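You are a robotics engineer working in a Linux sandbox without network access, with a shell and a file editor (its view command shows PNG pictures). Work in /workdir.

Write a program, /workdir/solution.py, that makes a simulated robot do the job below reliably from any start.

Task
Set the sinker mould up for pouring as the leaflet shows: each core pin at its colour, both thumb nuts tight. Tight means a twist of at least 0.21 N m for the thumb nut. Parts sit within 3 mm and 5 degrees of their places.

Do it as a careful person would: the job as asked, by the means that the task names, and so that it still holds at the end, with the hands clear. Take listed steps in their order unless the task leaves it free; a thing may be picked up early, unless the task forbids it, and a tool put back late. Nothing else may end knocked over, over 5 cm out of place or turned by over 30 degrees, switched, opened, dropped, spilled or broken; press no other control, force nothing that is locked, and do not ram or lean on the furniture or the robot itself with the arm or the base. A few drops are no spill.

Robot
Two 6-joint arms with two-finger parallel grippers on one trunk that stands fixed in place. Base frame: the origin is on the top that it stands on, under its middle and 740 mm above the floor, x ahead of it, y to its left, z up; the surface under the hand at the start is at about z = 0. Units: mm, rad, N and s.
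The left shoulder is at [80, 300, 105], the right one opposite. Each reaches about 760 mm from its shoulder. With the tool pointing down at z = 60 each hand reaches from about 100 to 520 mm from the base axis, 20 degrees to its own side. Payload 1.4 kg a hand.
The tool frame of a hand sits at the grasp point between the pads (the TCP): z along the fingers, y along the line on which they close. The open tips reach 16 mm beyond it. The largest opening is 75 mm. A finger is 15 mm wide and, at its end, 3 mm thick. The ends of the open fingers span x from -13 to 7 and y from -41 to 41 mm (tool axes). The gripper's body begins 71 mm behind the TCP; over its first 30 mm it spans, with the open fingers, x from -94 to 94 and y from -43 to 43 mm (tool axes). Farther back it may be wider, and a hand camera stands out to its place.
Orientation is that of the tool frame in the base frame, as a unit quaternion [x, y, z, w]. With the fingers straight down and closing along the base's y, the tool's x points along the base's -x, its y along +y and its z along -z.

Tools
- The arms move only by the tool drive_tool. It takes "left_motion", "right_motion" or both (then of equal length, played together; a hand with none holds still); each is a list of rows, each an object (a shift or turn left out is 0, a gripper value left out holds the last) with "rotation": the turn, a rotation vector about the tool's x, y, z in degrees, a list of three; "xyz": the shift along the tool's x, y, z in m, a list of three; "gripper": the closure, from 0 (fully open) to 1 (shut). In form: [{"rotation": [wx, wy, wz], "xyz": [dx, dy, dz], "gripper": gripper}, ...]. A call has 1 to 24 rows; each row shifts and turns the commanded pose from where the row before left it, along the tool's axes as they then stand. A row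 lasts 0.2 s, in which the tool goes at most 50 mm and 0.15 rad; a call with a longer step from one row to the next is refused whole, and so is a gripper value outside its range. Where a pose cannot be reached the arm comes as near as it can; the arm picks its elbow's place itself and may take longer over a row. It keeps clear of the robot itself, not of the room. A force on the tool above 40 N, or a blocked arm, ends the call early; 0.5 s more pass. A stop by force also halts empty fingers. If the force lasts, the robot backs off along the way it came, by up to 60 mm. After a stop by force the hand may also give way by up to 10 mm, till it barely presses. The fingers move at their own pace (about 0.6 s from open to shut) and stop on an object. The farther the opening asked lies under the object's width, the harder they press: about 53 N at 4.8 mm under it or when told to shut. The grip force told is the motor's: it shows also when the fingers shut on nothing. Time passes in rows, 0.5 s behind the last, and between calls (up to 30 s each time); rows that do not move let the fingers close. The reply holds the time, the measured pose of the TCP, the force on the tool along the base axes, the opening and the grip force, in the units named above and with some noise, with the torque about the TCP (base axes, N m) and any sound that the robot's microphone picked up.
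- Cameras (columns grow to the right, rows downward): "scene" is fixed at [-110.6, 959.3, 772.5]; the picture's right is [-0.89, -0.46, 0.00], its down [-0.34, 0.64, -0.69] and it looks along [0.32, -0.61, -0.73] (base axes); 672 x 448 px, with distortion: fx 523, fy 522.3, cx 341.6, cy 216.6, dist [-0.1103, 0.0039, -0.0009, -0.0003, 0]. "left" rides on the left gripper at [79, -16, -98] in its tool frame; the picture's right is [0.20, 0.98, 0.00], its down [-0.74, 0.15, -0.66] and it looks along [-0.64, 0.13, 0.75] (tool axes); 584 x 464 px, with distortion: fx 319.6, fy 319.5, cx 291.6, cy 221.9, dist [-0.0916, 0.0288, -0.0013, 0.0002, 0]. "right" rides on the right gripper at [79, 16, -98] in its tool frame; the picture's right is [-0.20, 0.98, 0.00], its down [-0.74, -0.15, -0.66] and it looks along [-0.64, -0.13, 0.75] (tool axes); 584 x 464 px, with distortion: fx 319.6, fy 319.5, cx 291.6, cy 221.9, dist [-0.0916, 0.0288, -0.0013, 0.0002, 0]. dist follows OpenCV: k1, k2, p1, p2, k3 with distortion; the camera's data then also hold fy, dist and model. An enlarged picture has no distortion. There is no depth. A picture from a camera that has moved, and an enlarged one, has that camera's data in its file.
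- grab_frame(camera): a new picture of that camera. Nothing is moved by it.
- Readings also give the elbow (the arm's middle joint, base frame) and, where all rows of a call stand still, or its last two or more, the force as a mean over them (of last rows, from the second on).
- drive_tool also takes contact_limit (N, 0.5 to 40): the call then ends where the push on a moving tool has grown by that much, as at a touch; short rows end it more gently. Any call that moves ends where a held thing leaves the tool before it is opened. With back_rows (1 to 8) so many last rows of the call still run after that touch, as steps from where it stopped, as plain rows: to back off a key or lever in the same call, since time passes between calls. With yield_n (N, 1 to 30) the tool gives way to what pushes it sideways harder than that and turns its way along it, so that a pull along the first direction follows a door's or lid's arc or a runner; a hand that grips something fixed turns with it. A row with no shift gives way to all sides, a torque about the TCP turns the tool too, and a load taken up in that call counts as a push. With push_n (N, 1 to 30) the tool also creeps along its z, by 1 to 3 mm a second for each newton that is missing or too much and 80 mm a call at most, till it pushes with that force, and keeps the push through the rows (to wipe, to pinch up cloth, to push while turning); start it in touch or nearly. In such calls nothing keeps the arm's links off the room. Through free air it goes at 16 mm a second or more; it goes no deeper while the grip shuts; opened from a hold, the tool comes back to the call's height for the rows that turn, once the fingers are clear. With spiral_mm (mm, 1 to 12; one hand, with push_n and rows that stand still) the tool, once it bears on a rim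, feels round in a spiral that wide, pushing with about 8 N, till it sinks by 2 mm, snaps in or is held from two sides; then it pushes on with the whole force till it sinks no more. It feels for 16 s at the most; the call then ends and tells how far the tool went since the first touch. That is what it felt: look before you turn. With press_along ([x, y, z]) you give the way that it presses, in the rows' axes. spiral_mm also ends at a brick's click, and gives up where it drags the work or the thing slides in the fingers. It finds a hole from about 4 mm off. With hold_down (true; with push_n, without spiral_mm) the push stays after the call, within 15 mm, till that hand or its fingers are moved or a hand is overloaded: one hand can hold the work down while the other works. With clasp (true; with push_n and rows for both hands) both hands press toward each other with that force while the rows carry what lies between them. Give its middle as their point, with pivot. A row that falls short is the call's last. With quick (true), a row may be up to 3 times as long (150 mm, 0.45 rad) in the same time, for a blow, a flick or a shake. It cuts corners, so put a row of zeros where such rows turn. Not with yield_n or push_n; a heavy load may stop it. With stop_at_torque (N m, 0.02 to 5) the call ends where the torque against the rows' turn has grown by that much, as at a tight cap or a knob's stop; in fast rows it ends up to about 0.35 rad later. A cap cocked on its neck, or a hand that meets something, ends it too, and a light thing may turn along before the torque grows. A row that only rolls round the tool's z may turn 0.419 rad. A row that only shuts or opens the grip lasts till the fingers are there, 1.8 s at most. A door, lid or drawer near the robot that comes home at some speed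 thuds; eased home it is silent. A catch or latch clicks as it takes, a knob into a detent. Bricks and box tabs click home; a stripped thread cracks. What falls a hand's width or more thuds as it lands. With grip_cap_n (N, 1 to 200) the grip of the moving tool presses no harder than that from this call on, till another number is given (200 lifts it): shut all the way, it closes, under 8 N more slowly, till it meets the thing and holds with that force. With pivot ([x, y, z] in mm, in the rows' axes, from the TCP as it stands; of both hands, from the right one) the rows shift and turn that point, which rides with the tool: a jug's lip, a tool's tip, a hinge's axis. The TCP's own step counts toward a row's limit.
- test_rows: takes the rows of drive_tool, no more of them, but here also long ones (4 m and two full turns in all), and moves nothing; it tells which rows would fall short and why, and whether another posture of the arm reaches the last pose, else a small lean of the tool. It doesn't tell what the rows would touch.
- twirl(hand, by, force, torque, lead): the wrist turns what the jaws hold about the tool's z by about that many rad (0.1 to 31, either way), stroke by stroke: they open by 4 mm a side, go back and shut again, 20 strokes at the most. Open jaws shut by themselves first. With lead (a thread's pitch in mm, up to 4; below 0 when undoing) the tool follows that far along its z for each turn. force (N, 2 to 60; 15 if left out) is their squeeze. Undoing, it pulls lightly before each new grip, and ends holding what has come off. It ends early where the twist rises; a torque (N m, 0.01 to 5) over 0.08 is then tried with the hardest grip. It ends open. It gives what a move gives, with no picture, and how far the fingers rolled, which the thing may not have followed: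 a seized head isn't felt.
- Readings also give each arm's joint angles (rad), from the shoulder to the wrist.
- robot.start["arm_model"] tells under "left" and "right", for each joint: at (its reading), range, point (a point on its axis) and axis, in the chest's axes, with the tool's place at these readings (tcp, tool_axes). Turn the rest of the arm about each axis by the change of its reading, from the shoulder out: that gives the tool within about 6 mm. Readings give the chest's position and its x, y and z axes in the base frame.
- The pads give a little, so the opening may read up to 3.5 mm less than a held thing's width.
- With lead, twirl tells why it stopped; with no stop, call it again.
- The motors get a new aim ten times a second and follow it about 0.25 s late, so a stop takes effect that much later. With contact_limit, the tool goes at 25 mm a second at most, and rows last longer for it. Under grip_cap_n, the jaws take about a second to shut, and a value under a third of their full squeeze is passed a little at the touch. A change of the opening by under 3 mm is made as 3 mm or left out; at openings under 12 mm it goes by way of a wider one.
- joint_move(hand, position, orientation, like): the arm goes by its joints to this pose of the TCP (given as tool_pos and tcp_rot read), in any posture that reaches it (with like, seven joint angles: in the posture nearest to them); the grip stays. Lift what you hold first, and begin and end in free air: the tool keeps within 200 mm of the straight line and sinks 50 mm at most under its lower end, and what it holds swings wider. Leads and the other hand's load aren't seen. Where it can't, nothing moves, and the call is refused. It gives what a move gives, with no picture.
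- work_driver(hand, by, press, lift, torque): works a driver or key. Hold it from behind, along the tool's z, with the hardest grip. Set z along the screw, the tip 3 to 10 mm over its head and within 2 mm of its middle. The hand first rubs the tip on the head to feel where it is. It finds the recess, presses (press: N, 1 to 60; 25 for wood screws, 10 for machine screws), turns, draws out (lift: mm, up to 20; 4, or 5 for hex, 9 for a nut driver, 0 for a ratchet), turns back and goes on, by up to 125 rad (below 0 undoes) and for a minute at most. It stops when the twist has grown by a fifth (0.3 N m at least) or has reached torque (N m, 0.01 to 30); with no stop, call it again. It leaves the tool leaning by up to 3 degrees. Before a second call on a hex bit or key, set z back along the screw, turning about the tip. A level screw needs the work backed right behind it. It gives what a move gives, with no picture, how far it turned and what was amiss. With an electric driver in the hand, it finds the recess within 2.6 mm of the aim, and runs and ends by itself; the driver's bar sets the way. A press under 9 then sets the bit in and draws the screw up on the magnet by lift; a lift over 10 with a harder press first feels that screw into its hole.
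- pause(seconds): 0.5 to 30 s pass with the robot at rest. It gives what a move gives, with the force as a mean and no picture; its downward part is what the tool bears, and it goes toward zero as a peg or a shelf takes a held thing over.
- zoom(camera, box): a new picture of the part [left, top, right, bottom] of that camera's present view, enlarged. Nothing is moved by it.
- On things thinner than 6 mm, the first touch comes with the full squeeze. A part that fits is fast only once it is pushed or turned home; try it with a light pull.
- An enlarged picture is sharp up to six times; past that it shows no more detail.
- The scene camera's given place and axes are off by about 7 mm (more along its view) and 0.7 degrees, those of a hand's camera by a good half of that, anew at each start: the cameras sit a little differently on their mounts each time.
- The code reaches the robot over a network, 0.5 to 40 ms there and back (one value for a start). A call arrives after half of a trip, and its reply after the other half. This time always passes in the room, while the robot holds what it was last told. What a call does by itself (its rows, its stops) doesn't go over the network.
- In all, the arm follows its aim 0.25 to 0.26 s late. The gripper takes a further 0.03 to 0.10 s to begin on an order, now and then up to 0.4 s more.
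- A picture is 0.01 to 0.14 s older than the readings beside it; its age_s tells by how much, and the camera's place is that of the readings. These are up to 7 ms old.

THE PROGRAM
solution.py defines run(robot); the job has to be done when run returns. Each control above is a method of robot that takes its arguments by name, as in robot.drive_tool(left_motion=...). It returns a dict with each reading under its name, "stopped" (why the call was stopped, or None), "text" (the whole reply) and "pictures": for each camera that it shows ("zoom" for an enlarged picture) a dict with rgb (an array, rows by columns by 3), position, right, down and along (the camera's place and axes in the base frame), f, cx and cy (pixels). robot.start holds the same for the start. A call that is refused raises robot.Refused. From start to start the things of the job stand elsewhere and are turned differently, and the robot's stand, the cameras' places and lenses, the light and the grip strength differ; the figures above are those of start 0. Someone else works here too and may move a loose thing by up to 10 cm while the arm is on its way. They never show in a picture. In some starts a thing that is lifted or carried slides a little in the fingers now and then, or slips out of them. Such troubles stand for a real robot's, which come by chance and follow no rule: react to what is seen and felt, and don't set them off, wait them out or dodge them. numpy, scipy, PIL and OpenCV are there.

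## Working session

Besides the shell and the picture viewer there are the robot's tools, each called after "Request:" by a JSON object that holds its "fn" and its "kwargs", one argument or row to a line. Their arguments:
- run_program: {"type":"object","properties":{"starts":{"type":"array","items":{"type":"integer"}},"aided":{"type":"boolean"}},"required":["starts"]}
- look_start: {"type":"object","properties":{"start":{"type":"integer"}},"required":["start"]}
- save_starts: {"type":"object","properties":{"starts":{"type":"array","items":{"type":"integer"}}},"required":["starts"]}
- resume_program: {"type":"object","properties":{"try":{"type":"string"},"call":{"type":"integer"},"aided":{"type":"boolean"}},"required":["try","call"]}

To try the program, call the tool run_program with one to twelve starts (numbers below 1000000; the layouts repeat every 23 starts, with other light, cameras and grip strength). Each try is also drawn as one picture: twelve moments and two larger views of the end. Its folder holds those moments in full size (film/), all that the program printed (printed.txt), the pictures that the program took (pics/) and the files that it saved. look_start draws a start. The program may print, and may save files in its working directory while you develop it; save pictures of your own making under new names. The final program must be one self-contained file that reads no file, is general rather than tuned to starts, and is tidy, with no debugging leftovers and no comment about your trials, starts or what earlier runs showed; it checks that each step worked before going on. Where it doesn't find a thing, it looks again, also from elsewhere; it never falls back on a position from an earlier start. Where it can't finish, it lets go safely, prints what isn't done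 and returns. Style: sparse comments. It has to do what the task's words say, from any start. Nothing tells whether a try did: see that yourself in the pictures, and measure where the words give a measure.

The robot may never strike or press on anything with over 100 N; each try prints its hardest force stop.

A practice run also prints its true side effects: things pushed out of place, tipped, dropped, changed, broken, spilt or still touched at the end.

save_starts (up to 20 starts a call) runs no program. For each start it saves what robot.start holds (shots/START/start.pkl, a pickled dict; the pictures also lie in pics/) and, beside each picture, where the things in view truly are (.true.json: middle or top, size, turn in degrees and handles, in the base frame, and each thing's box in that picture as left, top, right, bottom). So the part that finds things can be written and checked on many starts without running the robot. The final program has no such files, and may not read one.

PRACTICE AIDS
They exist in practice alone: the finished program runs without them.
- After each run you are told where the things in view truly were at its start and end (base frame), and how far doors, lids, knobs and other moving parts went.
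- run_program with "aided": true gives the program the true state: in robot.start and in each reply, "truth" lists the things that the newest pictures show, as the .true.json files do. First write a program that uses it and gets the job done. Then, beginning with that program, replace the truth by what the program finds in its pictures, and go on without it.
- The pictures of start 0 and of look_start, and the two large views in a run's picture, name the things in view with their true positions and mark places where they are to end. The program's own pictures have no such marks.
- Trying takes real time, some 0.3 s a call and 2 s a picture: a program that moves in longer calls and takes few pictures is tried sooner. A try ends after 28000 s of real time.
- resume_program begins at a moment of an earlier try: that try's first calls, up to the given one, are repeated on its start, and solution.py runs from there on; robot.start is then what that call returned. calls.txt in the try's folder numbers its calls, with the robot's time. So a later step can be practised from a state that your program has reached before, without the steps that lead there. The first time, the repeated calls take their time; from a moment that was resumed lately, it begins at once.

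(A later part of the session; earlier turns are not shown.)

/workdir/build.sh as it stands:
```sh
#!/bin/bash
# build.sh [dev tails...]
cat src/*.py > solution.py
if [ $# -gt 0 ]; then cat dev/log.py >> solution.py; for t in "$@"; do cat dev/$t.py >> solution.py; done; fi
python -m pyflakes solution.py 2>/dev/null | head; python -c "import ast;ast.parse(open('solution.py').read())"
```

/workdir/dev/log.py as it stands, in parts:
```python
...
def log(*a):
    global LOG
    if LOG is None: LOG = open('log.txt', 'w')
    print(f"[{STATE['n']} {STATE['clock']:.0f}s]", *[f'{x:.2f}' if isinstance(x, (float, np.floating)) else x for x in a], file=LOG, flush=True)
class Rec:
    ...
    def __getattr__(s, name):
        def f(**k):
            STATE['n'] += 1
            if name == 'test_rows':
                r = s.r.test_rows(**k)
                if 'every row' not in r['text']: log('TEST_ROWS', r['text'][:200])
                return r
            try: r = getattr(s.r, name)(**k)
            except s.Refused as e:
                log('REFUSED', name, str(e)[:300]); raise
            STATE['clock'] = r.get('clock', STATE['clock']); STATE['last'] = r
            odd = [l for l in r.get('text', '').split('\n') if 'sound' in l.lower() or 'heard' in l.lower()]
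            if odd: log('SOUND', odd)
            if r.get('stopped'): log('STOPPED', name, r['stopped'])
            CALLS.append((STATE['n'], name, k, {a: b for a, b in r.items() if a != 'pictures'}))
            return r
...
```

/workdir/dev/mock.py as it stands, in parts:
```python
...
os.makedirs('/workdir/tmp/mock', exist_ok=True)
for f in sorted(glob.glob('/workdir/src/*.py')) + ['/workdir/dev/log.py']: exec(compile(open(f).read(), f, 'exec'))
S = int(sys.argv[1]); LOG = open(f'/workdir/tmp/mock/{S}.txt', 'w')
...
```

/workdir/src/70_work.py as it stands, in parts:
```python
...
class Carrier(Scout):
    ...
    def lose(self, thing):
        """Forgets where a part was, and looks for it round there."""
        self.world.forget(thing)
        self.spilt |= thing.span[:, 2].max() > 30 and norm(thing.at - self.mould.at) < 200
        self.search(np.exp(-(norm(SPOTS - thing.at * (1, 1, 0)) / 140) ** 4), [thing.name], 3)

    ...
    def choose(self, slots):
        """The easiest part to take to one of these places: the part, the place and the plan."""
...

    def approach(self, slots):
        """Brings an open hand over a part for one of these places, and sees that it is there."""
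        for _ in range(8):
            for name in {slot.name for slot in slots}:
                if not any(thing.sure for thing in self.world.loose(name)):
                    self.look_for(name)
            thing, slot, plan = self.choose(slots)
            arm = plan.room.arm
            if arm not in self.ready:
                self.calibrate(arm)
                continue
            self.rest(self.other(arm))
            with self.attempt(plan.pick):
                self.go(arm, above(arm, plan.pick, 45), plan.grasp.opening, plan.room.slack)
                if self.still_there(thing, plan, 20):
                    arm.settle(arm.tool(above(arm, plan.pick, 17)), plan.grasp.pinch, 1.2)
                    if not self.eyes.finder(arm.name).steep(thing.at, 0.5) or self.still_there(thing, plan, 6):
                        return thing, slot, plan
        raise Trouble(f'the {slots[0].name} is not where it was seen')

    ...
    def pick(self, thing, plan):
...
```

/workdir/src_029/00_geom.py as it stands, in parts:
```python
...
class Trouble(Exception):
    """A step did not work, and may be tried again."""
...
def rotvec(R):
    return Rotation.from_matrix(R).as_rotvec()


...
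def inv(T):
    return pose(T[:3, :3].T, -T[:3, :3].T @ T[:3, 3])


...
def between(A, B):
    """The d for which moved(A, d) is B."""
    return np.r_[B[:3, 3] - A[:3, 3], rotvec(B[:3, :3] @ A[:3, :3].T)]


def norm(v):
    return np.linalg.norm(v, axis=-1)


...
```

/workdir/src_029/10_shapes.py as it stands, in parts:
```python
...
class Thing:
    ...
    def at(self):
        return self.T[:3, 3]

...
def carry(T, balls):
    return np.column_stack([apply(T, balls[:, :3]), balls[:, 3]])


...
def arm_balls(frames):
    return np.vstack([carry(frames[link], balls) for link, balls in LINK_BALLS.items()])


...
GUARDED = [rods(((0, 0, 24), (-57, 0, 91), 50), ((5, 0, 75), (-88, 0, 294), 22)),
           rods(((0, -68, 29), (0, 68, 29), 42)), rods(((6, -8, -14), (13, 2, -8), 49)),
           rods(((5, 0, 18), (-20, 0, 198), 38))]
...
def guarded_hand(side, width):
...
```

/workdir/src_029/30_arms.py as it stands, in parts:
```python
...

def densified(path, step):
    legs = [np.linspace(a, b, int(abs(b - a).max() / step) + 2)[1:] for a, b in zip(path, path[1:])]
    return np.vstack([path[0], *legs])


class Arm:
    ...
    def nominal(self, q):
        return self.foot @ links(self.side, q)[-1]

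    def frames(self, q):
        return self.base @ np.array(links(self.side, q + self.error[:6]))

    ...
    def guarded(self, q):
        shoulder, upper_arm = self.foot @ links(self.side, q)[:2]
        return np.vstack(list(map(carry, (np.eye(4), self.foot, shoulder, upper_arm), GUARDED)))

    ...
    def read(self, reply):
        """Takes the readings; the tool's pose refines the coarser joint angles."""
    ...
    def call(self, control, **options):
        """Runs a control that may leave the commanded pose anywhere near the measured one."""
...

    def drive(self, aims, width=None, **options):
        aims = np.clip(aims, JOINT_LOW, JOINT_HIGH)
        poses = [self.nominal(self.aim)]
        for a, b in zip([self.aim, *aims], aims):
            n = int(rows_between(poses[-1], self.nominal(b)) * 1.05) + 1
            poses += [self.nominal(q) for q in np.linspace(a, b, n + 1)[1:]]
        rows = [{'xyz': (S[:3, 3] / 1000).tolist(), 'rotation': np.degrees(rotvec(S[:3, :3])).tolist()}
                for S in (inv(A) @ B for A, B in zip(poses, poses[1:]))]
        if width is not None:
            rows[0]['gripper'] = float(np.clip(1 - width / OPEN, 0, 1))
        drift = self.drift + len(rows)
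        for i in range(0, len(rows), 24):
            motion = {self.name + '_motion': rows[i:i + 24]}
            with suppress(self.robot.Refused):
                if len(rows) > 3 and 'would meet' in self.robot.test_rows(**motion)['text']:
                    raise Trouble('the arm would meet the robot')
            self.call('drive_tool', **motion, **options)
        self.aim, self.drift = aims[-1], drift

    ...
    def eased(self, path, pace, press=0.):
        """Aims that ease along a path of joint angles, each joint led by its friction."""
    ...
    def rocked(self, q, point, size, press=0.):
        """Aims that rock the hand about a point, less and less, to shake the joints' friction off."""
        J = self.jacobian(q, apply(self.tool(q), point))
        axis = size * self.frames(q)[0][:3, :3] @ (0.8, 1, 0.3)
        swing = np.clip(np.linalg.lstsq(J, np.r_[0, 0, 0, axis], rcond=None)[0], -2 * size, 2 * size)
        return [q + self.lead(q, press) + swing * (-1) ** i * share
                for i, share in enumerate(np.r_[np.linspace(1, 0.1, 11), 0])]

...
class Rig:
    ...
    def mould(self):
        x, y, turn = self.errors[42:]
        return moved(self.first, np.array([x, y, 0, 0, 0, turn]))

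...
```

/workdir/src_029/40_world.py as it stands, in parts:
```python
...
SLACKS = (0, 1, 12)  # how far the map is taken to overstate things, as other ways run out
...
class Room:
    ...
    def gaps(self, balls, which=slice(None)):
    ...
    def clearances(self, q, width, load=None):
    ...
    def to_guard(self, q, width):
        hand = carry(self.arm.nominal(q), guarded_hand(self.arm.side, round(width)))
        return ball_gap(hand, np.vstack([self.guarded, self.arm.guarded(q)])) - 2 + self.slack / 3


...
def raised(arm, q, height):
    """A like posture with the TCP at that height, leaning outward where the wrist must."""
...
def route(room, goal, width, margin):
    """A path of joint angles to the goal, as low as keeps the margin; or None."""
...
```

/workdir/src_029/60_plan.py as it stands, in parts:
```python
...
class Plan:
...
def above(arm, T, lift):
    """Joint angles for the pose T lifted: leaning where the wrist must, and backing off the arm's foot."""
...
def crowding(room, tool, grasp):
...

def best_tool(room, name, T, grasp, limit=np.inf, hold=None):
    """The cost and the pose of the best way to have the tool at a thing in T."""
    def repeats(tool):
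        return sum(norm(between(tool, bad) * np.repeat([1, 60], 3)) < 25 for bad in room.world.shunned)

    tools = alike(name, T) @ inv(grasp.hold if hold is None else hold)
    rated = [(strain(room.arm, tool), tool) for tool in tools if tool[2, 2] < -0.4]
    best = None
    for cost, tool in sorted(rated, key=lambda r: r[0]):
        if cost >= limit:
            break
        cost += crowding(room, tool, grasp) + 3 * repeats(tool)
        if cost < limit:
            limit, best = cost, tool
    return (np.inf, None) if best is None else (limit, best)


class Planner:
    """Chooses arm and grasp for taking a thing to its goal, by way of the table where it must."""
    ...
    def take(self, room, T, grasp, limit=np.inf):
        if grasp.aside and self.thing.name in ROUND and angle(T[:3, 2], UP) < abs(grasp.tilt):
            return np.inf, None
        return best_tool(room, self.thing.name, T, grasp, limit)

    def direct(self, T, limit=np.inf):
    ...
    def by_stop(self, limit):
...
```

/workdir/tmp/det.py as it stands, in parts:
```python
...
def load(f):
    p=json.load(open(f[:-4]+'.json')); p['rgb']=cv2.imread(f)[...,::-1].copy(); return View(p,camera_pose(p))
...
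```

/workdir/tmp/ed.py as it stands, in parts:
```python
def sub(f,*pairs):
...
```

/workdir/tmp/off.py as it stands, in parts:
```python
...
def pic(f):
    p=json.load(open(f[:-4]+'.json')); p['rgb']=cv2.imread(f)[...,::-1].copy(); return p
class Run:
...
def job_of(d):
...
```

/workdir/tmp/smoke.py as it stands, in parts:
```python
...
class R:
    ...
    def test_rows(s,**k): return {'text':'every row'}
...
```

```bash
cd /workdir && cat > tmp/t.py <<'EOF'
exec(open('/workdir/tmp/off.py').read())
d='/workdir/runs/031_start112'
j=job_of(d); r=Run(d)
arm=j.arms[0]
for c in r.L['calls']:
    if c[0]<=471 and 'left_joint angles' in c[3]: rep=c[3]
for a in j.arms: a.read(rep); a.aim=a.q
print(arm.q, arm.tool()[:3,3], j.arms[1].q)
slot=[s for s in j.steps['spacers'] if s.at[0]<0]
t,s,plan=j.choose(slot)
print(plan.cost,plan.grasp)
goal=above(arm,plan.pick,45)
room=j.room(arm)
path=route(room,goal,plan.grasp.opening,18)
print(np.array(path))
aims=arm.eased(path,0.75)
for i,q in enumerate(aims): print(i+1,arm.tool(q)[:3,3].round(),q,room.clearances(q,plan.grasp.opening).round(1))
for z in (45,30,17,10,0):
    q=above(arm,plan.pick,z); print(z,q,plan.room.clearances(q,plan.grasp.opening).round(1))
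for slack in SLACKS:
    p=Planner(j,t,j.mould.T@s.T,slack)
    for room,grasp,toll,onward in p.ways:
        c,tool=p.take(room,t.T,grasp)
        if tool is not None: print(slack,room.arm.name,round(np.degrees(grasp.tilt)),grasp.pinch,grasp.play,round(c+toll+onward,1),tool[:3,2],[round(room.to_guard(above(room.arm,tool,z),grasp.opening)-slack/3,1) for z in (0,17,45)])
EOF
python tmp/t.py
```

```text
[ 0.04 -0.03  1.93  1.25  1.56  0.06] [276.26 286.48 104.91] [ 0.01 -0.45  1.61  1.39  1.58  0.01]
11.616744751512325 Grasp(width=20, pinch=(0, 0, 13.0), along=0.0, tilt=np.float64(-0.5235987755982988), turn=0.0, play=18.0, toll=0.0, aside=False)
[[ 0.04 -0.06  1.78  1.41  1.56  0.06]
 [ 1.19 -0.32  2.    1.49  1.49  0.14]
 [ 1.19  0.15  2.14  1.38  1.49  0.14]]
1 [277. 286. 120.] [ 0.04 -0.04  1.89  1.29  1.56  0.06] [ 37.8 161.1  40.  167.5 207.7 256.   67.9]
2 [275. 287. 143.] [ 0.04 -0.06  1.81  1.38  1.56  0.06] [ 40.  174.5  40.  182.4 255.  255.7  71.1]
3 [266. 267. 153.] [ 0.13 -0.08  1.79  1.42  1.55  0.07] [ 40.  184.9  40.  195.7 274.5 254.2  69.9]
4 [251. 244. 151.] [ 0.24 -0.11  1.82  1.43  1.55  0.08] [ 40.  193.2  40.  206.6 270.5 252.7  65.7]
5 [235. 224. 152.] [ 0.35 -0.14  1.85  1.43  1.54  0.08] [ 40.  204.5  40.  221.6 271.2 251.7  63. ]
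6 [218. 206. 152.] [ 0.47 -0.16  1.87  1.44  1.53  0.09] [ 40.  206.3  40.  240.1 271.5 251.   60.4]
7 [199. 191. 152.] [ 0.58 -0.19  1.89  1.45  1.52  0.1 ] [ 40.  185.2  40.  241.1 271.5 235.2  58. ]
8 [179. 179. 152.] [ 0.7  -0.21  1.91  1.46  1.52  0.11] [ 40.  166.5  40.  232.  271.1 214.6  55.6]
9 [159. 171. 152.] [ 0.81 -0.24  1.93  1.47  1.51  0.11] [ 40.  150.5  40.  229.7 270.3 196.   53.4]
10 [138. 165. 151.] [ 0.93 -0.27  1.95  1.48  1.5   0.12] [ 40.  137.3  40.  233.7 269.2 177.2  51.2]
11 [117. 162. 151.] [ 1.04 -0.29  1.97  1.49  1.5   0.13] [ 40.  129.1  40.  234.7 267.7 154.7  49.2]
12 [ 97. 163. 150.] [ 1.15 -0.32  2.    1.5   1.49  0.14] [ 40.  126.7  40.  216.9 266.  134.6  47.4]
13 [ 92. 159. 134.] [ 1.19 -0.24  2.02  1.47  1.49  0.14] [ 40.  113.6  40.  210.5 234.5 122.   45.4]
14 [ 93. 158. 115.] [ 1.19 -0.14  2.06  1.45  1.49  0.14] [ 31.1  96.   40.  189.4 195.6 113.6  43. ]
15 [ 92. 161.  95.] [ 1.19 -0.04  2.09  1.42  1.49  0.14] [ 29.4  75.3  38.6 161.2 157.8 101.4  39.6]
16 [ 90. 165.  77.] [1.19 0.06 2.12 1.4  1.49 0.14] [ 30.8  52.1  18.6 133.9 121.9  88.9  25.2]
17 [ 89. 170.  65.] [1.19 0.12 2.14 1.38 1.49 0.14] [ 32.4  37.8  14.3 116.3  99.3  82.9  15.2]
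18 [ 87. 173.  60.] [1.19 0.16 2.15 1.37 1.49 0.14] [ 29.   32.5  14.4 107.9  88.2  80.7  10.2]
45 [1.19 0.15 2.14 1.38 1.49 0.14] [ 29.5  34.5  13.7 110.7  91.5  81.8  12.5]
30 [1.19 0.18 2.18 1.32 1.49 0.14] [ 24.9  28.4  13.8 100.1  61.5  77.8   6.4]
17 [1.19 0.21 2.2  1.26 1.49 0.14] [22.2 20.6 13.8 91.6 35.5 75.2  3.8]
10 [1.19 0.23 2.22 1.23 1.49 0.14] [16.2 15.9 13.8 87.3 21.5 74.3  3.6]
0 [1.19 0.25 2.23 1.19 1.49 0.14] [ 8.2 11.4 13.8 81.6  1.5 73.4  4.6]
0 left -30 (0, 0, 13.0) 18.0 11.6 [-0.24  0.43 -0.87] [np.float64(4.6), np.float64(3.8), np.float64(12.5)]
1 left -10 (3.5, 0, 14.0) 18.0 4.6 [-0.08  0.15 -0.99] [np.float64(4.7), np.float64(4.3), np.float64(13.4)]
1 left -20 (3.5, 0, 14.0) 18.0 6.4 [-0.16  0.29 -0.94] [np.float64(6.2), np.float64(5.8), np.float64(14.8)]
1 left -20 (0, 0, 13.0) 18.0 7.6 [-0.16  0.29 -0.94] [np.float64(3.1), np.float64(2.2), np.float64(10.9)]
1 left -10 (3.5, 0, 14.0) 8 7.0 [-0.08  0.15 -0.99] [np.float64(3.5), np.float64(3.0), np.float64(12.3)]
1 left -30 (3.5, 0, 14.0) 18.0 9.1 [-0.24  0.43 -0.87] [np.float64(7.7), np.float64(7.3), np.float64(16.0)]
1 left -20 (3.5, 0, 14.0) 8 8.7 [-0.16  0.29 -0.94] [np.float64(5.0), np.float64(4.6), np.float64(13.7)]
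1 left -30 (0, 0, 13.0) 18.0 11.5 [-0.24  0.43 -0.87] [np.float64(4.6), np.float64(3.8), np.float64(12.5)]
1 left -30 (3.5, 0, 14.0) 8 11.3 [-0.24  0.43 -0.87] [np.float64(6.6), np.float64(6.1), np.float64(15.0)]
1 left -30 (0, 0, 13.0) 8 13.8 [-0.24  0.43 -0.87] [np.float64(3.4), np.float64(2.6), np.float64(11.4)]
12 left -10 (0, 0, 13.0) 18.0 6.1 [-0.08  0.15 -0.99] [np.float64(1.9), np.float64(0.7), np.float64(9.2)]
12 left -10 (3.5, 0, 14.0) 18.0 3.7 [-0.08  0.15 -0.99] [np.float64(4.7), np.float64(4.3), np.float64(13.4)]
12 left -10 (0, 0, 13.0) 8 8.5 [-0.08  0.15 -0.99] [np.float64(0.5), np.float64(-0.7), np.float64(8.0)]
12 left -20 (3.5, 0, 14.0) 18.0 5.4 [-0.16  0.29 -0.94] [np.float64(6.2), np.float64(5.8), np.float64(14.8)]
12 left -20 (0, 0, 13.0) 18.0 6.6 [-0.16  0.29 -0.94] [np.float64(3.1), np.float64(2.2), np.float64(10.9)]
12 left -10 (3.5, 0, 14.0) 8 6.0 [-0.08  0.15 -0.99] [np.float64(3.5), np.float64(3.0), np.float64(12.3)]
12 left -30 (3.5, 0, 14.0) 18.0 8.5 [-0.24  0.43 -0.87] [np.float64(7.7), np.float64(7.3), np.float64(16.0)]
12 left -20 (3.5, 0, 14.0) 8 7.7 [-0.16  0.29 -0.94] [np.float64(5.0), np.float64(4.6), np.float64(13.7)]
12 left -20 (0, 0, 13.0) 8 8.9 [-0.16  0.29 -0.94] [np.float64(1.9), np.float64(0.9), np.float64(9.8)]
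12 left -30 (0, 0, 13.0) 18.0 10.8 [-0.24  0.43 -0.87] [np.float64(4.6), np.float64(3.8), np.float64(12.5)]
12 left -30 (3.5, 0, 14.0) 8 10.7 [-0.24  0.43 -0.87] [np.float64(6.6), np.float64(6.1), np.float64(15.0)]
12 left -30 (0, 0, 13.0) 8 13.0 [-0.24  0.43 -0.87] [np.float64(3.4), np.float64(2.6), np.float64(11.4)]
```

```bash
cd /workdir; grep -h " plan " runs/02[5789]_start*/log.txt runs/031_*/log.txt | sed -E 's/.* plan (\w+).*(left|right) ([0-9.]+) slack ([0-9]+).* stop (None|\[).*/\1 \3 \4 \5/' | awk '{b=int($2/2)*2; c[$3" "$4" "b]++} END{for(k in c) print k, c[k]}' | sort -k1,1n -k2,2 -k3,3n; grep -n "'stand'" -A2 src/10_shapes.py; grep -n "def arm_balls" -A10 src/*.py; grep -c TEST_ROWS runs/02[5789]_start*/log.txt | grep -v ":0"
```

```text
0 None 0 326
0 None 2 39
0 None 4 22
0 None 6 10
0 None 8 5
0 None 10 6
0 None 12 1
0 None 14 8
0 None 16 7
0 None 18 1
0 None 20 1
0 None 22 1
0 None 26 1
0 [ 6 7
0 [ 8 9
0 [ 10 1
0 [ 12 2
0 [ 14 1
0 [ 16 1
0 [ 20 1
0 [ 22 1
1 None 0 9
1 None 2 2
1 None 4 3
1 None 6 4
1 None 8 4
1 None 10 1
1 None 12 12
1 None 14 4
1 [ 6 1
1 [ 8 3
12 None 6 1
191:    'stand': Kind(None, [post(51, 0, 45)]),
192-    'foot': Kind(None, [solid(-36, 36, -100, 100, 0, 4), post(36, 0, 140)]),
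193-    'top': Kind(lambda eye: TOP_FACE, [solid(-86, 86, -27, 27, -8, 8)], outline=TOP_FACE,
src/10_shapes.py:333:def arm_balls(frames):
src/10_shapes.py-334-    return np.vstack([carry(frames[link], balls) for link, balls in LINK_BALLS.items()])
src/10_shapes.py-335-
src/10_shapes.py-336-
src/10_shapes.py-337-# The controller keeps the hand off the pole and off each arm's foot, shoulder and upper arm.
src/10_shapes.py-338-GUARDED = [rods(((0, 0, 24), (-57, 0, 91), 50), ((5, 0, 75), (-88, 0, 294), 22)),
src/10_shapes.py-339-           rods(((0, -68, 29), (0, 68, 29), 42)), rods(((6, -8, -14), (13, 2, -8), 49)),
src/10_shapes.py-340-           rods(((5, 0, 18), (-20, 0, 198), 38))]
src/10_shapes.py-341-
src/10_shapes.py-342-
src/10_shapes.py-343-@cache
```

```bash
cd /workdir && cat > tmp/t.py <<'EOF'
exec(open('/workdir/tmp/off.py').read())
d='/workdir/runs/031_start112'
j=job_of(d); r=Run(d)
arm=j.arms[0]
room=j.room(arm)
q=np.array([1.19,0.16,2.15,1.37,1.49,0.14])
fr=arm.frames(q); limbs=arm_balls(fr)
g=room.gaps(limbs[-4:]); i,k=np.unravel_index(g.argmin(),g.shape)
print('limb',limbs[-4:][k],'gap',g.min(),'to box at',inv(room.frames[i])[:3,3],room.boxes[i])
hand=carry(arm.nominal(q),guarded_hand(arm.side,38)); G=arm.guarded(q)
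D=norm(hand[:,None,:3]-G[:,:3])-hand[:,3:]-G[:,3]
for k in np.argsort(D.min(0))[:4]: print('guard ball',G[k],'gap',D[:,k].min().round(1),'hand ball',hand[D[:,k].argmin()])
n=len(GUARDED[0]); print('gap to the central stand/pole guard',D[:,:n].min())
print([(t.name,t.at.round()) for t in j.world.things])
print([c[3]['left_gripper_width'] for c in r.L['calls'] if 465<=c[0]<=471 and 'left_gripper_width' in c[3]])
EOF
python tmp/t.py; grep -h TEST_ROWS runs/02[1-9]_start*/log.txt | cut -c1-170 | sort | uniq -c | sort -rn | head
```

```text
limb [166.75  20.53 151.88  40.  ] gap 14.667368629012259 to box at [222.33  57.4   82.47] [-82.    0.   82.5  12.   12.   82.5  12. ]
guard ball [ 60. 232.  29.  42.] gap 12.2 hand ball [103.08 193.39  59.18  11.  ]
guard ball [ 60.   251.43  29.    42.  ] gap 25.3 hand ball [103.08 193.39  59.18  11.  ]
guard ball [ 70.99 272.54 202.72  38.  ] gap 35.2 hand ball [ 65.57 187.08 192.55  13.  ]
guard ball [ 71.16 272.13 222.91  38.  ] gap 35.4 hand ball [ 62.07 188.89 212.1   11.  ]
gap to the central stand/pole guard 71.35702214395539
[('stand', array([0., 0., 0.])), ('foot', array([ 57., 296.,  -3.])), ('foot', array([  60., -300.,    0.])), ('mould', array([281., 359.,   0.])), ('top', array([281., 359.,  34.])), ('peg board', array([304.,  58.,   0.])), ('pin board', array([306., 542.,  -0.])), ('dowel', array([294., 413.,  27.])), ('dowel', array([294., 305.,  27.])), ('nut', array([416., 214.,   8.])), ('nut', array([307., 143.,   8.])), ('spacer', array([275., 287.,  47.])), ('red', array([236., 392.,  26.])), ('blue', array([236., 326.,  26.])), ('yellow', array([236., 359.,  26.])), ('spacer', array([ 86., 177.,   5.]))]
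[18.8, 18.8, 28.8, 28.8]
      1 [276 299s] TEST_ROWS right hand would fall short: row 13, 14, 15 (row 13: the arm would meet the other arm; short by 10.0 mm and 0.017 rad; no clear posture reaches the l
      1 [270 295s] TEST_ROWS right hand would fall short: row 12, 13, 14 (row 12: the arm would meet the other arm; short by 6.0 mm and 0.017 rad; no clear posture reaches the la
      1 [251 278s] TEST_ROWS right hand would fall short: row 6, 7, 8 (row 6: the arm would meet the other arm; short by 6.0 mm and 0.017 rad; no clear posture reaches the last p
      1 [164 206s] TEST_ROWS left hand would fall short: row 5 (row 5: the arm would meet the robot's body; short by 3.0 mm and 0.0 rad; no clear posture reaches the last pose fr
```

```bash
cd /workdir; cat tmp/body.py; ls dev; ls runs/019*/probe.pkl runs/020*/probe.pkl; cat dev/probe.py 2>/dev/null | head -50
```

```text
from off import *
from scipy.optimize import minimize
D=[x for d in sorted(glob.glob('runs/019_*')) for x in pickle.load(open(d+'/probe.pkl','rb'))]
D=[(SIDES[n],q,'every row' in t) for n,q,t,_ in D if 'every row' in t or 'no clear posture' in t]
side=np.array([d[0] for d in D]); Q=np.array([d[1] for d in D]); ok=np.array([d[2] for d in D])
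F=np.array([links(s,q) for s,q,_ in D]); W=F.copy(); W[...,:3,3]+=np.c_[60+0*side,300*side,0*side][:,None]
def car(T,B): return np.einsum('nij,kj->nki',T[:,:3,:3],B[:,:3])+T[:,None,:3,3]
def fitit(m,frames,B,Hh,reg=.002,taus=(8,3,1.5),it=250):
    # frames: per body ball the link index (-1 foot, -2 world)
    y=np.where(ok[m],1.,-1); nb=len(B); T=F[m,-1]
    A=np.stack([np.linalg.inv(W[m,-1]) if k==-2 else np.linalg.inv(T)@(F[m,k] if k>=0 else np.eye(4)) for k in frames],1)
    R,t=A[...,:3,:3].astype(np.float32),A[...,:3,3].astype(np.float32)
    x0=np.r_[np.ravel(B),np.ravel(Hh)].astype(float)
    def f(x,tau,full=False):
        x32=x.astype(np.float32); B=x32[:4*nb].reshape(-1,4); Hh=x32[4*nb:].reshape(-1,4)
        d=(np.einsum('nbij,bj->nbi',R,B[:,:3])+t)[:,:,None]-Hh[:,:3]; n=np.sqrt((d*d).sum(-1)); g=n-Hh[:,3]-B[:,3,None]
        gm=g.min((1,2))
        if full: return gm,g.reshape(len(g),-1).argmin(1)
        w=np.exp(-(g-gm[:,None,None])); w/=w.sum((1,2),keepdims=True)
        z=-y*gm/tau; s=1/(1+np.exp(-np.clip(z,-50,50))); l=np.logaddexp(0,z); dl=-y/tau*s; w=w*dl[:,None,None].astype(np.float32); u=d*(w/n)[...,None]
        gB=np.c_[np.einsum('nbi,nbij->bj',u.sum(2),R),-w.sum((0,2))]; gH=np.c_[-u.sum((0,1)),-w.sum((0,1))]
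        return float(l.sum()+reg*((x-x0)**2).sum()),np.r_[gB.ravel(),gH.ravel()]+2*reg*(x-x0)
    x=x0.copy()
    for tau in taus: x=minimize(f,x,args=(tau,),jac=True,method='L-BFGS-B',options=dict(maxiter=it)).x
    g,a=f(x,1,True); print('n',m.sum(),'wrong',((g>0)!=(y>0)).sum(),'worst',np.sort(g[y>0])[[0,5]],np.sort(g[y<0])[[-6,-1]])
    X=x.reshape(-1,4).round().astype(int); a=a[abs(g)<10]
    print([(k,b.tolist(),int((a//len(Hh)==i).sum())) for i,(k,b) in enumerate(zip(frames,X))]); print([(b.tolist(),int((a%len(Hh)==i).sum())) for i,b in enumerate(X[nb:])])
    return g,X
P=car(W[:,-1],ROUGH_HAND); pg=(norm(P[:,:,None]-POLE[:,:3])-ROUGH_HAND[:,3,None]-POLE[:,3]).min((1,2))
fault.py
first.py
fric.py
log.py
mock.py
none.py
probe.py
survey.py
tumble.py
undo.py
runs/019_start1/probe.pkl
runs/019_start2/probe.pkl
runs/019_start3/probe.pkl
runs/020_start3/probe.pkl
runs/020_start8/probe.pkl
def run(robot):
    rig = Rig(robot); rng = np.random.default_rng(int(abs(sum(robot.start['left_tool_pos'])) * 10)); out = []; t0 = time.time()
    for a in rig.arms.values(): a.jump(raised(a, a.q, 200)); a.follow([np.r_[0, FOLDED[1:]]], .7, 28)
    while time.time() - t0 < 600:
        arm = rig.arms[rng.choice(['left', 'right'])]
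        kind = rng.random()
        if kind < .7:
            a, r = rng.uniform(-1.3, 1.9) * arm.side, rng.uniform(55, 185); p = arm.foot[:3, 3] + r * rz(a)[:, 0]
        else:
            a, r = rng.uniform(-.6, 1.9) * arm.side, rng.uniform(50, 140); p = r * rz(a)[:, 0]
        p[2] = 10 + 200 * rng.random() ** 2.5
        T = pose(rot(rz(rng.uniform(0, 7))[:, 0] * rng.uniform(0, .85) * rng.random() ** .5) @ rz(rng.uniform(0, 6.3)) @ DOWN, p)
        q = arm.joints(T)
        if q is None or abs(q[5]) > 1.95: continue
        if norm(apply(inv(arm.foot) @ T, (0, 0, -100))[:2]) < 60: continue
        path = [arm.q, raised(arm, np.r_[q[0], arm.q[1:5], q[5]], 200), raised(arm, q, p[2] + 100), raised(arm, q, p[2] + 40), q]
        Ts = [arm.nominal(x) for x in path]
        rows = [{'xyz': (S[:3, 3] / 1000).tolist(), 'rotation': np.degrees(rotvec(S[:3, :3])).tolist()} for S in (inv(A) @ B for A, B in zip(Ts, Ts[1:]))]
        try: r = robot.test_rows(**{arm.name + '_motion': rows})
        except robot.Refused as e: r = {'text': 'REFUSED ' + str(e)}
        out.append((arm.name, q, r['text'], robot.test_rows(**{arm.name + '_motion': [dict(w, gripper=0.) for w in rows]})['text'] if len(out) < 150 else None))
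    pickle.dump(out, open('probe.pkl', 'wb')); print(len(out))
```

```bash
cd /workdir && cat > tmp/t.py <<'EOF'
import pickle,glob,collections,re
for f in sorted(glob.glob('runs/0[12][90]_*/probe.pkl')):
    D=pickle.load(open(f,'rb'))
    c=collections.Counter(('every row' in t,'every row' in u) for n,q,t,u in D if isinstance(u,str))
    print(f,len(D),dict(c))
c=collections.Counter(re.sub(r'-?\d+\.\d+','#',t)[:150].replace('left','').replace('right','') for n,q,t,u in D)
for k,v in c.most_common(12): print(v,k)
EOF
python tmp/t.py; head -20 src/00_geom.py; cat tmp/ed.py tmp/smoke.py
```

```text
runs/019_start1/probe.pkl 6832 {}
runs/019_start2/probe.pkl 5523 {}
runs/019_start3/probe.pkl 6581 {}
runs/020_start3/probe.pkl 5454 {(True, True): 63, (False, False): 87}
runs/020_start8/probe.pkl 5613 {(True, True): 59, (False, False): 91}
2266 every row is in reach
512  hand would fall short: row 3, 4 (row 3: the arm would meet the robot's body; short by # mm and # rad; no clear posture reaches the last pose from
509  hand would fall short: row 3, 4 (row 3: the arm would meet the robot's body; short by # mm and # rad; no clear posture reaches the last pose fro
258  hand would fall short: row 1, 2, 3, 4 (row 1: joint 4 at its end (1 is at the shoulder); short by # mm and # rad; no clear posture reaches the la
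244  hand would fall short: row 4 (row 4: the arm would meet the robot's body; short by # mm and # rad; no clear posture reaches the last pose from h
239  hand would fall short: row 4 (row 4: the arm would meet the robot's body; short by # mm and # rad; no clear posture reaches the last pose from he
231  hand would fall short: row 1, 2, 3, 4 (row 1: joint 4 at its end (1 is at the shoulder); short by # mm and # rad; no clear posture reaches the l
155  hand would fall short: row 2, 3, 4 (row 2: the arm would meet the robot's body; short by # mm and # rad; no clear posture reaches the last pose 
149  hand would fall short: row 2, 3, 4 (row 2: the arm would meet the robot's body; short by # mm and # rad; no clear posture reaches the last pose f
121  hand would fall short: row 1, 2, 3, 4 (row 1: joint 4 at its end (1 is at the shoulder); short by # mm and # rad; another posture of the arm reac
106  hand would fall short: row 1 (row 1: joint 4 at its end (1 is at the shoulder); short by # mm and # rad; another posture of the arm reaches the 
104  hand would fall short: row 1, 2 (row 1: joint 4 at its end (1 is at the shoulder); short by # mm and # rad; another posture of the arm reaches th
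"""Sets the sinker mould up: dowels, core pins, top half, spacers, thumb nuts.

Lengths are in mm, angles in rad; poses are 4 x 4 matrices in the base frame.
"""
from contextlib import contextmanager, suppress
from copy import copy
from dataclasses import dataclass, replace
from functools import cache, partial
from itertools import islice, permutations, product

import cv2
import numpy as np
from scipy import ndimage
from scipy.spatial.transform import Rotation


class Trouble(Exception):
    """A step did not work, and may be tried again."""


def sub(f,*pairs):
    import glob
    f=glob.glob('/workdir/src/'+f+'*')[0] if f[0].isdigit() else '/workdir/'+f
    s=open(f).read()
    for a,b in zip(pairs[::2],pairs[1::2]):
        if isinstance(a,tuple):
            assert s.count(a[0])==1,(f,a,s.count(a[0])); i=s.index(a[0]); j=s.index(a[1],i+1) if a[1] else len(s); s=s[:i]+b+s[j:]
        else:
            assert s.count(a)==1,(f,a,s.count(a)); s=s.replace(a,b)
    open(f,'w').write(s)
# replays the replies of an earlier try to solution.py till the calls differ
import sys,os,glob,json,pickle,cv2
d='/workdir/runs/'+sys.argv[1]; L=pickle.load(open(d+'/log.pkl','rb'))
def pic(f):
    p=json.load(open(f[:-4]+'.json')); p['rgb']=cv2.imread(f)[...,::-1].copy(); return p
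fs=sorted((f for f in glob.glob(d+'/pics/*.png') if '/000_' not in f),key=lambda f:int(f.split('/')[-1].split('_')[0]))
class End(BaseException): pass
class R:
    start=dict(L['start'],pictures={c:pic(f'{d}/pics/000_{c}.png') for c in('scene','left','right')}); Refused=KeyError; calls=list(L['calls'])
    def test_rows(s,**k): return {'text':'every row'}
    def __getattr__(s,name):
        def f(**k):
            n,c,_,r=s.calls.pop(0)
            if c!=name: raise End(f'diverged at {n}: {name} for {c}')
            if c in('zoom','grab_frame'): r=dict(r,pictures={'zoom' if c=='zoom' else k['camera']:pic(fs.pop(0))})
            return r
        return f
os.chdir('/workdir/tmp'); sys.path.insert(0,'/workdir'); import solution
try: solution.run(R())
except End as e: print(e)
```

```bash
cd /workdir && cp -r src src_031 && cat > tmp/e.py <<'EOF'
from ed import sub
sub('30',
"""def densified(path, step):""",
'''def as_rows(poses):
    return [{'xyz': (S[:3, 3] / 1000).tolist(), 'rotation': np.degrees(rotvec(S[:3, :3])).tolist()}
            for S in (inv(A) @ B for A, B in zip(poses, poses[1:]))]


def densified(path, step):''',
("        rows = [{'xyz': (S[:3, 3]", "        if width is not None:"),
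"        rows = as_rows(poses)\n",
("            motion = {self.name + '_motion': rows[i:i + 24]}", "        self.aim, self.drift = aims[-1], drift"),
"""            if len(rows) > 3 and 'would meet' in self.verdict(rows[i:i + 24]):
                raise Trouble('the arm would meet the robot')
            self.call('drive_tool', **{self.name + '_motion': rows[i:i + 24]}, **options)
""",
"    def drive(self, aims, width=None, **options):",
'''    def verdict(self, rows):
        try:
            return self.robot.test_rows(**{self.name + '_motion': rows})['text']
        except self.robot.Refused as refusal:
            return str(refusal)

    def drive(self, aims, width=None, **options):''')
sub('60',
"def best_tool(room, name, T, grasp, limit=np.inf, hold=None):",
'''def barred(room, tool, grasp):
    """Whether the controller, with the fingers as they are, finds that pose too near the robot's body."""
    arm = room.arm
    path = [above(arm, tool, lift) for lift in (110, 45, 30, 15, 0)]
    if min(room.to_guard(q, grasp.opening) for q in path) > 25:
        return False
    swung = raised(arm, np.r_[path[0][0], arm.q[1:5], path[0][5]], 160)
    aims = [arm.aim, swung, *path, *arm.rocked(path[-1], grasp.pinch, 0.025)[:2]]
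    return "robot's body" in arm.verdict(as_rows([arm.nominal(q) for q in aims]))


def best_tool(room, name, T, grasp, limit=np.inf, hold=None):''',
"        return sum(norm(between(tool, bad) * np.repeat([1, 60], 3)) < 25 for bad in room.world.shunned)",
"        return sum(max(0, 1 - norm(between(tool, bad) / np.repeat([36, 0.6], 3))) for bad in room.world.shunned)",
"        cost += crowding(room, tool, grasp) + 3 * repeats(tool)\n",
"""        cost += crowding(room, tool, grasp) + 4 * repeats(tool)
        cost += 10 * (cost < limit and barred(room, tool, grasp))
""")
sub('70',
("        for slack in SLACKS:\n            planners", "    def approach(self, slots):"),
"""        options = []
        for slack, toll in zip(SLACKS, (0, 6, 14)):
            if any(cost < toll + 3 for cost, *_ in options):
                break
            planners = [Planner(self, thing, self.mould.T @ slot.T, slack) for thing, slot in pairs]
            plans = [planner.direct(planner.thing.T) for planner in planners]
            for i, planner in enumerate(planners):
                least = min(plan.cost for plan in plans)
                if least > 9 and (plan := planner.by_stop(least)).room:
                    plans[i] = plan
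            options += [(plan.cost + toll, *pair, plan) for pair, plan in zip(pairs, plans) if plan.room]
        if not options:
            self.lose(pairs[0][0])
            raise Trouble(f'there is no way to take the {pairs[0][0].name}')
        return min(options, key=lambda option: option[0])[1:]

""")
sub('dev/log.py', "if 'every row' not in r['text']: log('TEST_ROWS', r['text'][:200])", "if 'every row' not in r['text']: log('barred?' if len(list(k.values())[0]) == 8 else 'TEST_ROWS', r['text'][:200])")
sub('tmp/off.py', "Refused=KeyError\n", "Refused=KeyError; test_rows=lambda s,**k: (ASKED.append(k),{'text':'every row'})[1]\n", "def pic(f):", "ASKED=[]\ndef pic(f):")
EOF
cd tmp && python e.py && cd .. && cat > tmp/t.py <<'EOF'
exec(open('/workdir/tmp/off.py').read())
d='/workdir/runs/031_start112'
j=job_of(d); r=Run(d)
for c in r.L['calls']:
    if c[0]<=471 and 'left_joint angles' in c[3]: rep=c[3]
for a in j.arms: a.read(rep); a.aim=a.q
slot=[s for s in j.steps['spacers'] if s.at[0]<0]
for k in range(6):
    t0=time.time(); ASKED.clear(); t,s,plan=j.choose(slot)
    print(round(time.time()-t0,1),len(ASKED),round(plan.cost,1),plan.room.arm.name,plan.room.slack,round(np.degrees(plan.grasp.tilt)),plan.grasp.pinch,plan.grasp.play,plan.pick[:3,0],plan.stop is None)
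    j.world.shunned.append(plan.pick)
EOF
python tmp/t.py
```

```text
6.1 20 4.6 left 1 -10 (3.5, 0, 14.0) 18.0 [-0.49  0.85  0.17] True
6.7 20 13.2 left 0 -30 (0, 0, 13.0) 18.0 [-0.44  0.75  0.49] True
7.4 20 10.3 left 1 -10 (3.5, 0, 14.0) 18.0 [-0.49  0.85  0.17] True
12.5 24 12.7 left 1 -20 (3.5, 0, 14.0) 18.0 [-0.25  0.91  0.34] True
13.7 23 20.7 left 0 -30 (0, 0, 13.0) 18.0 [-0.44  0.75  0.49] True
15.7 48 17.8 left 1 -10 (3.5, 0, 14.0) 18.0 [-0.49  0.85  0.17] True
```

```bash
cd /workdir && ./build.sh none && timeout 550 python tmp/smoke.py 031_start113 2>&1 | tail -5
```

```text
The mould is set up.
```

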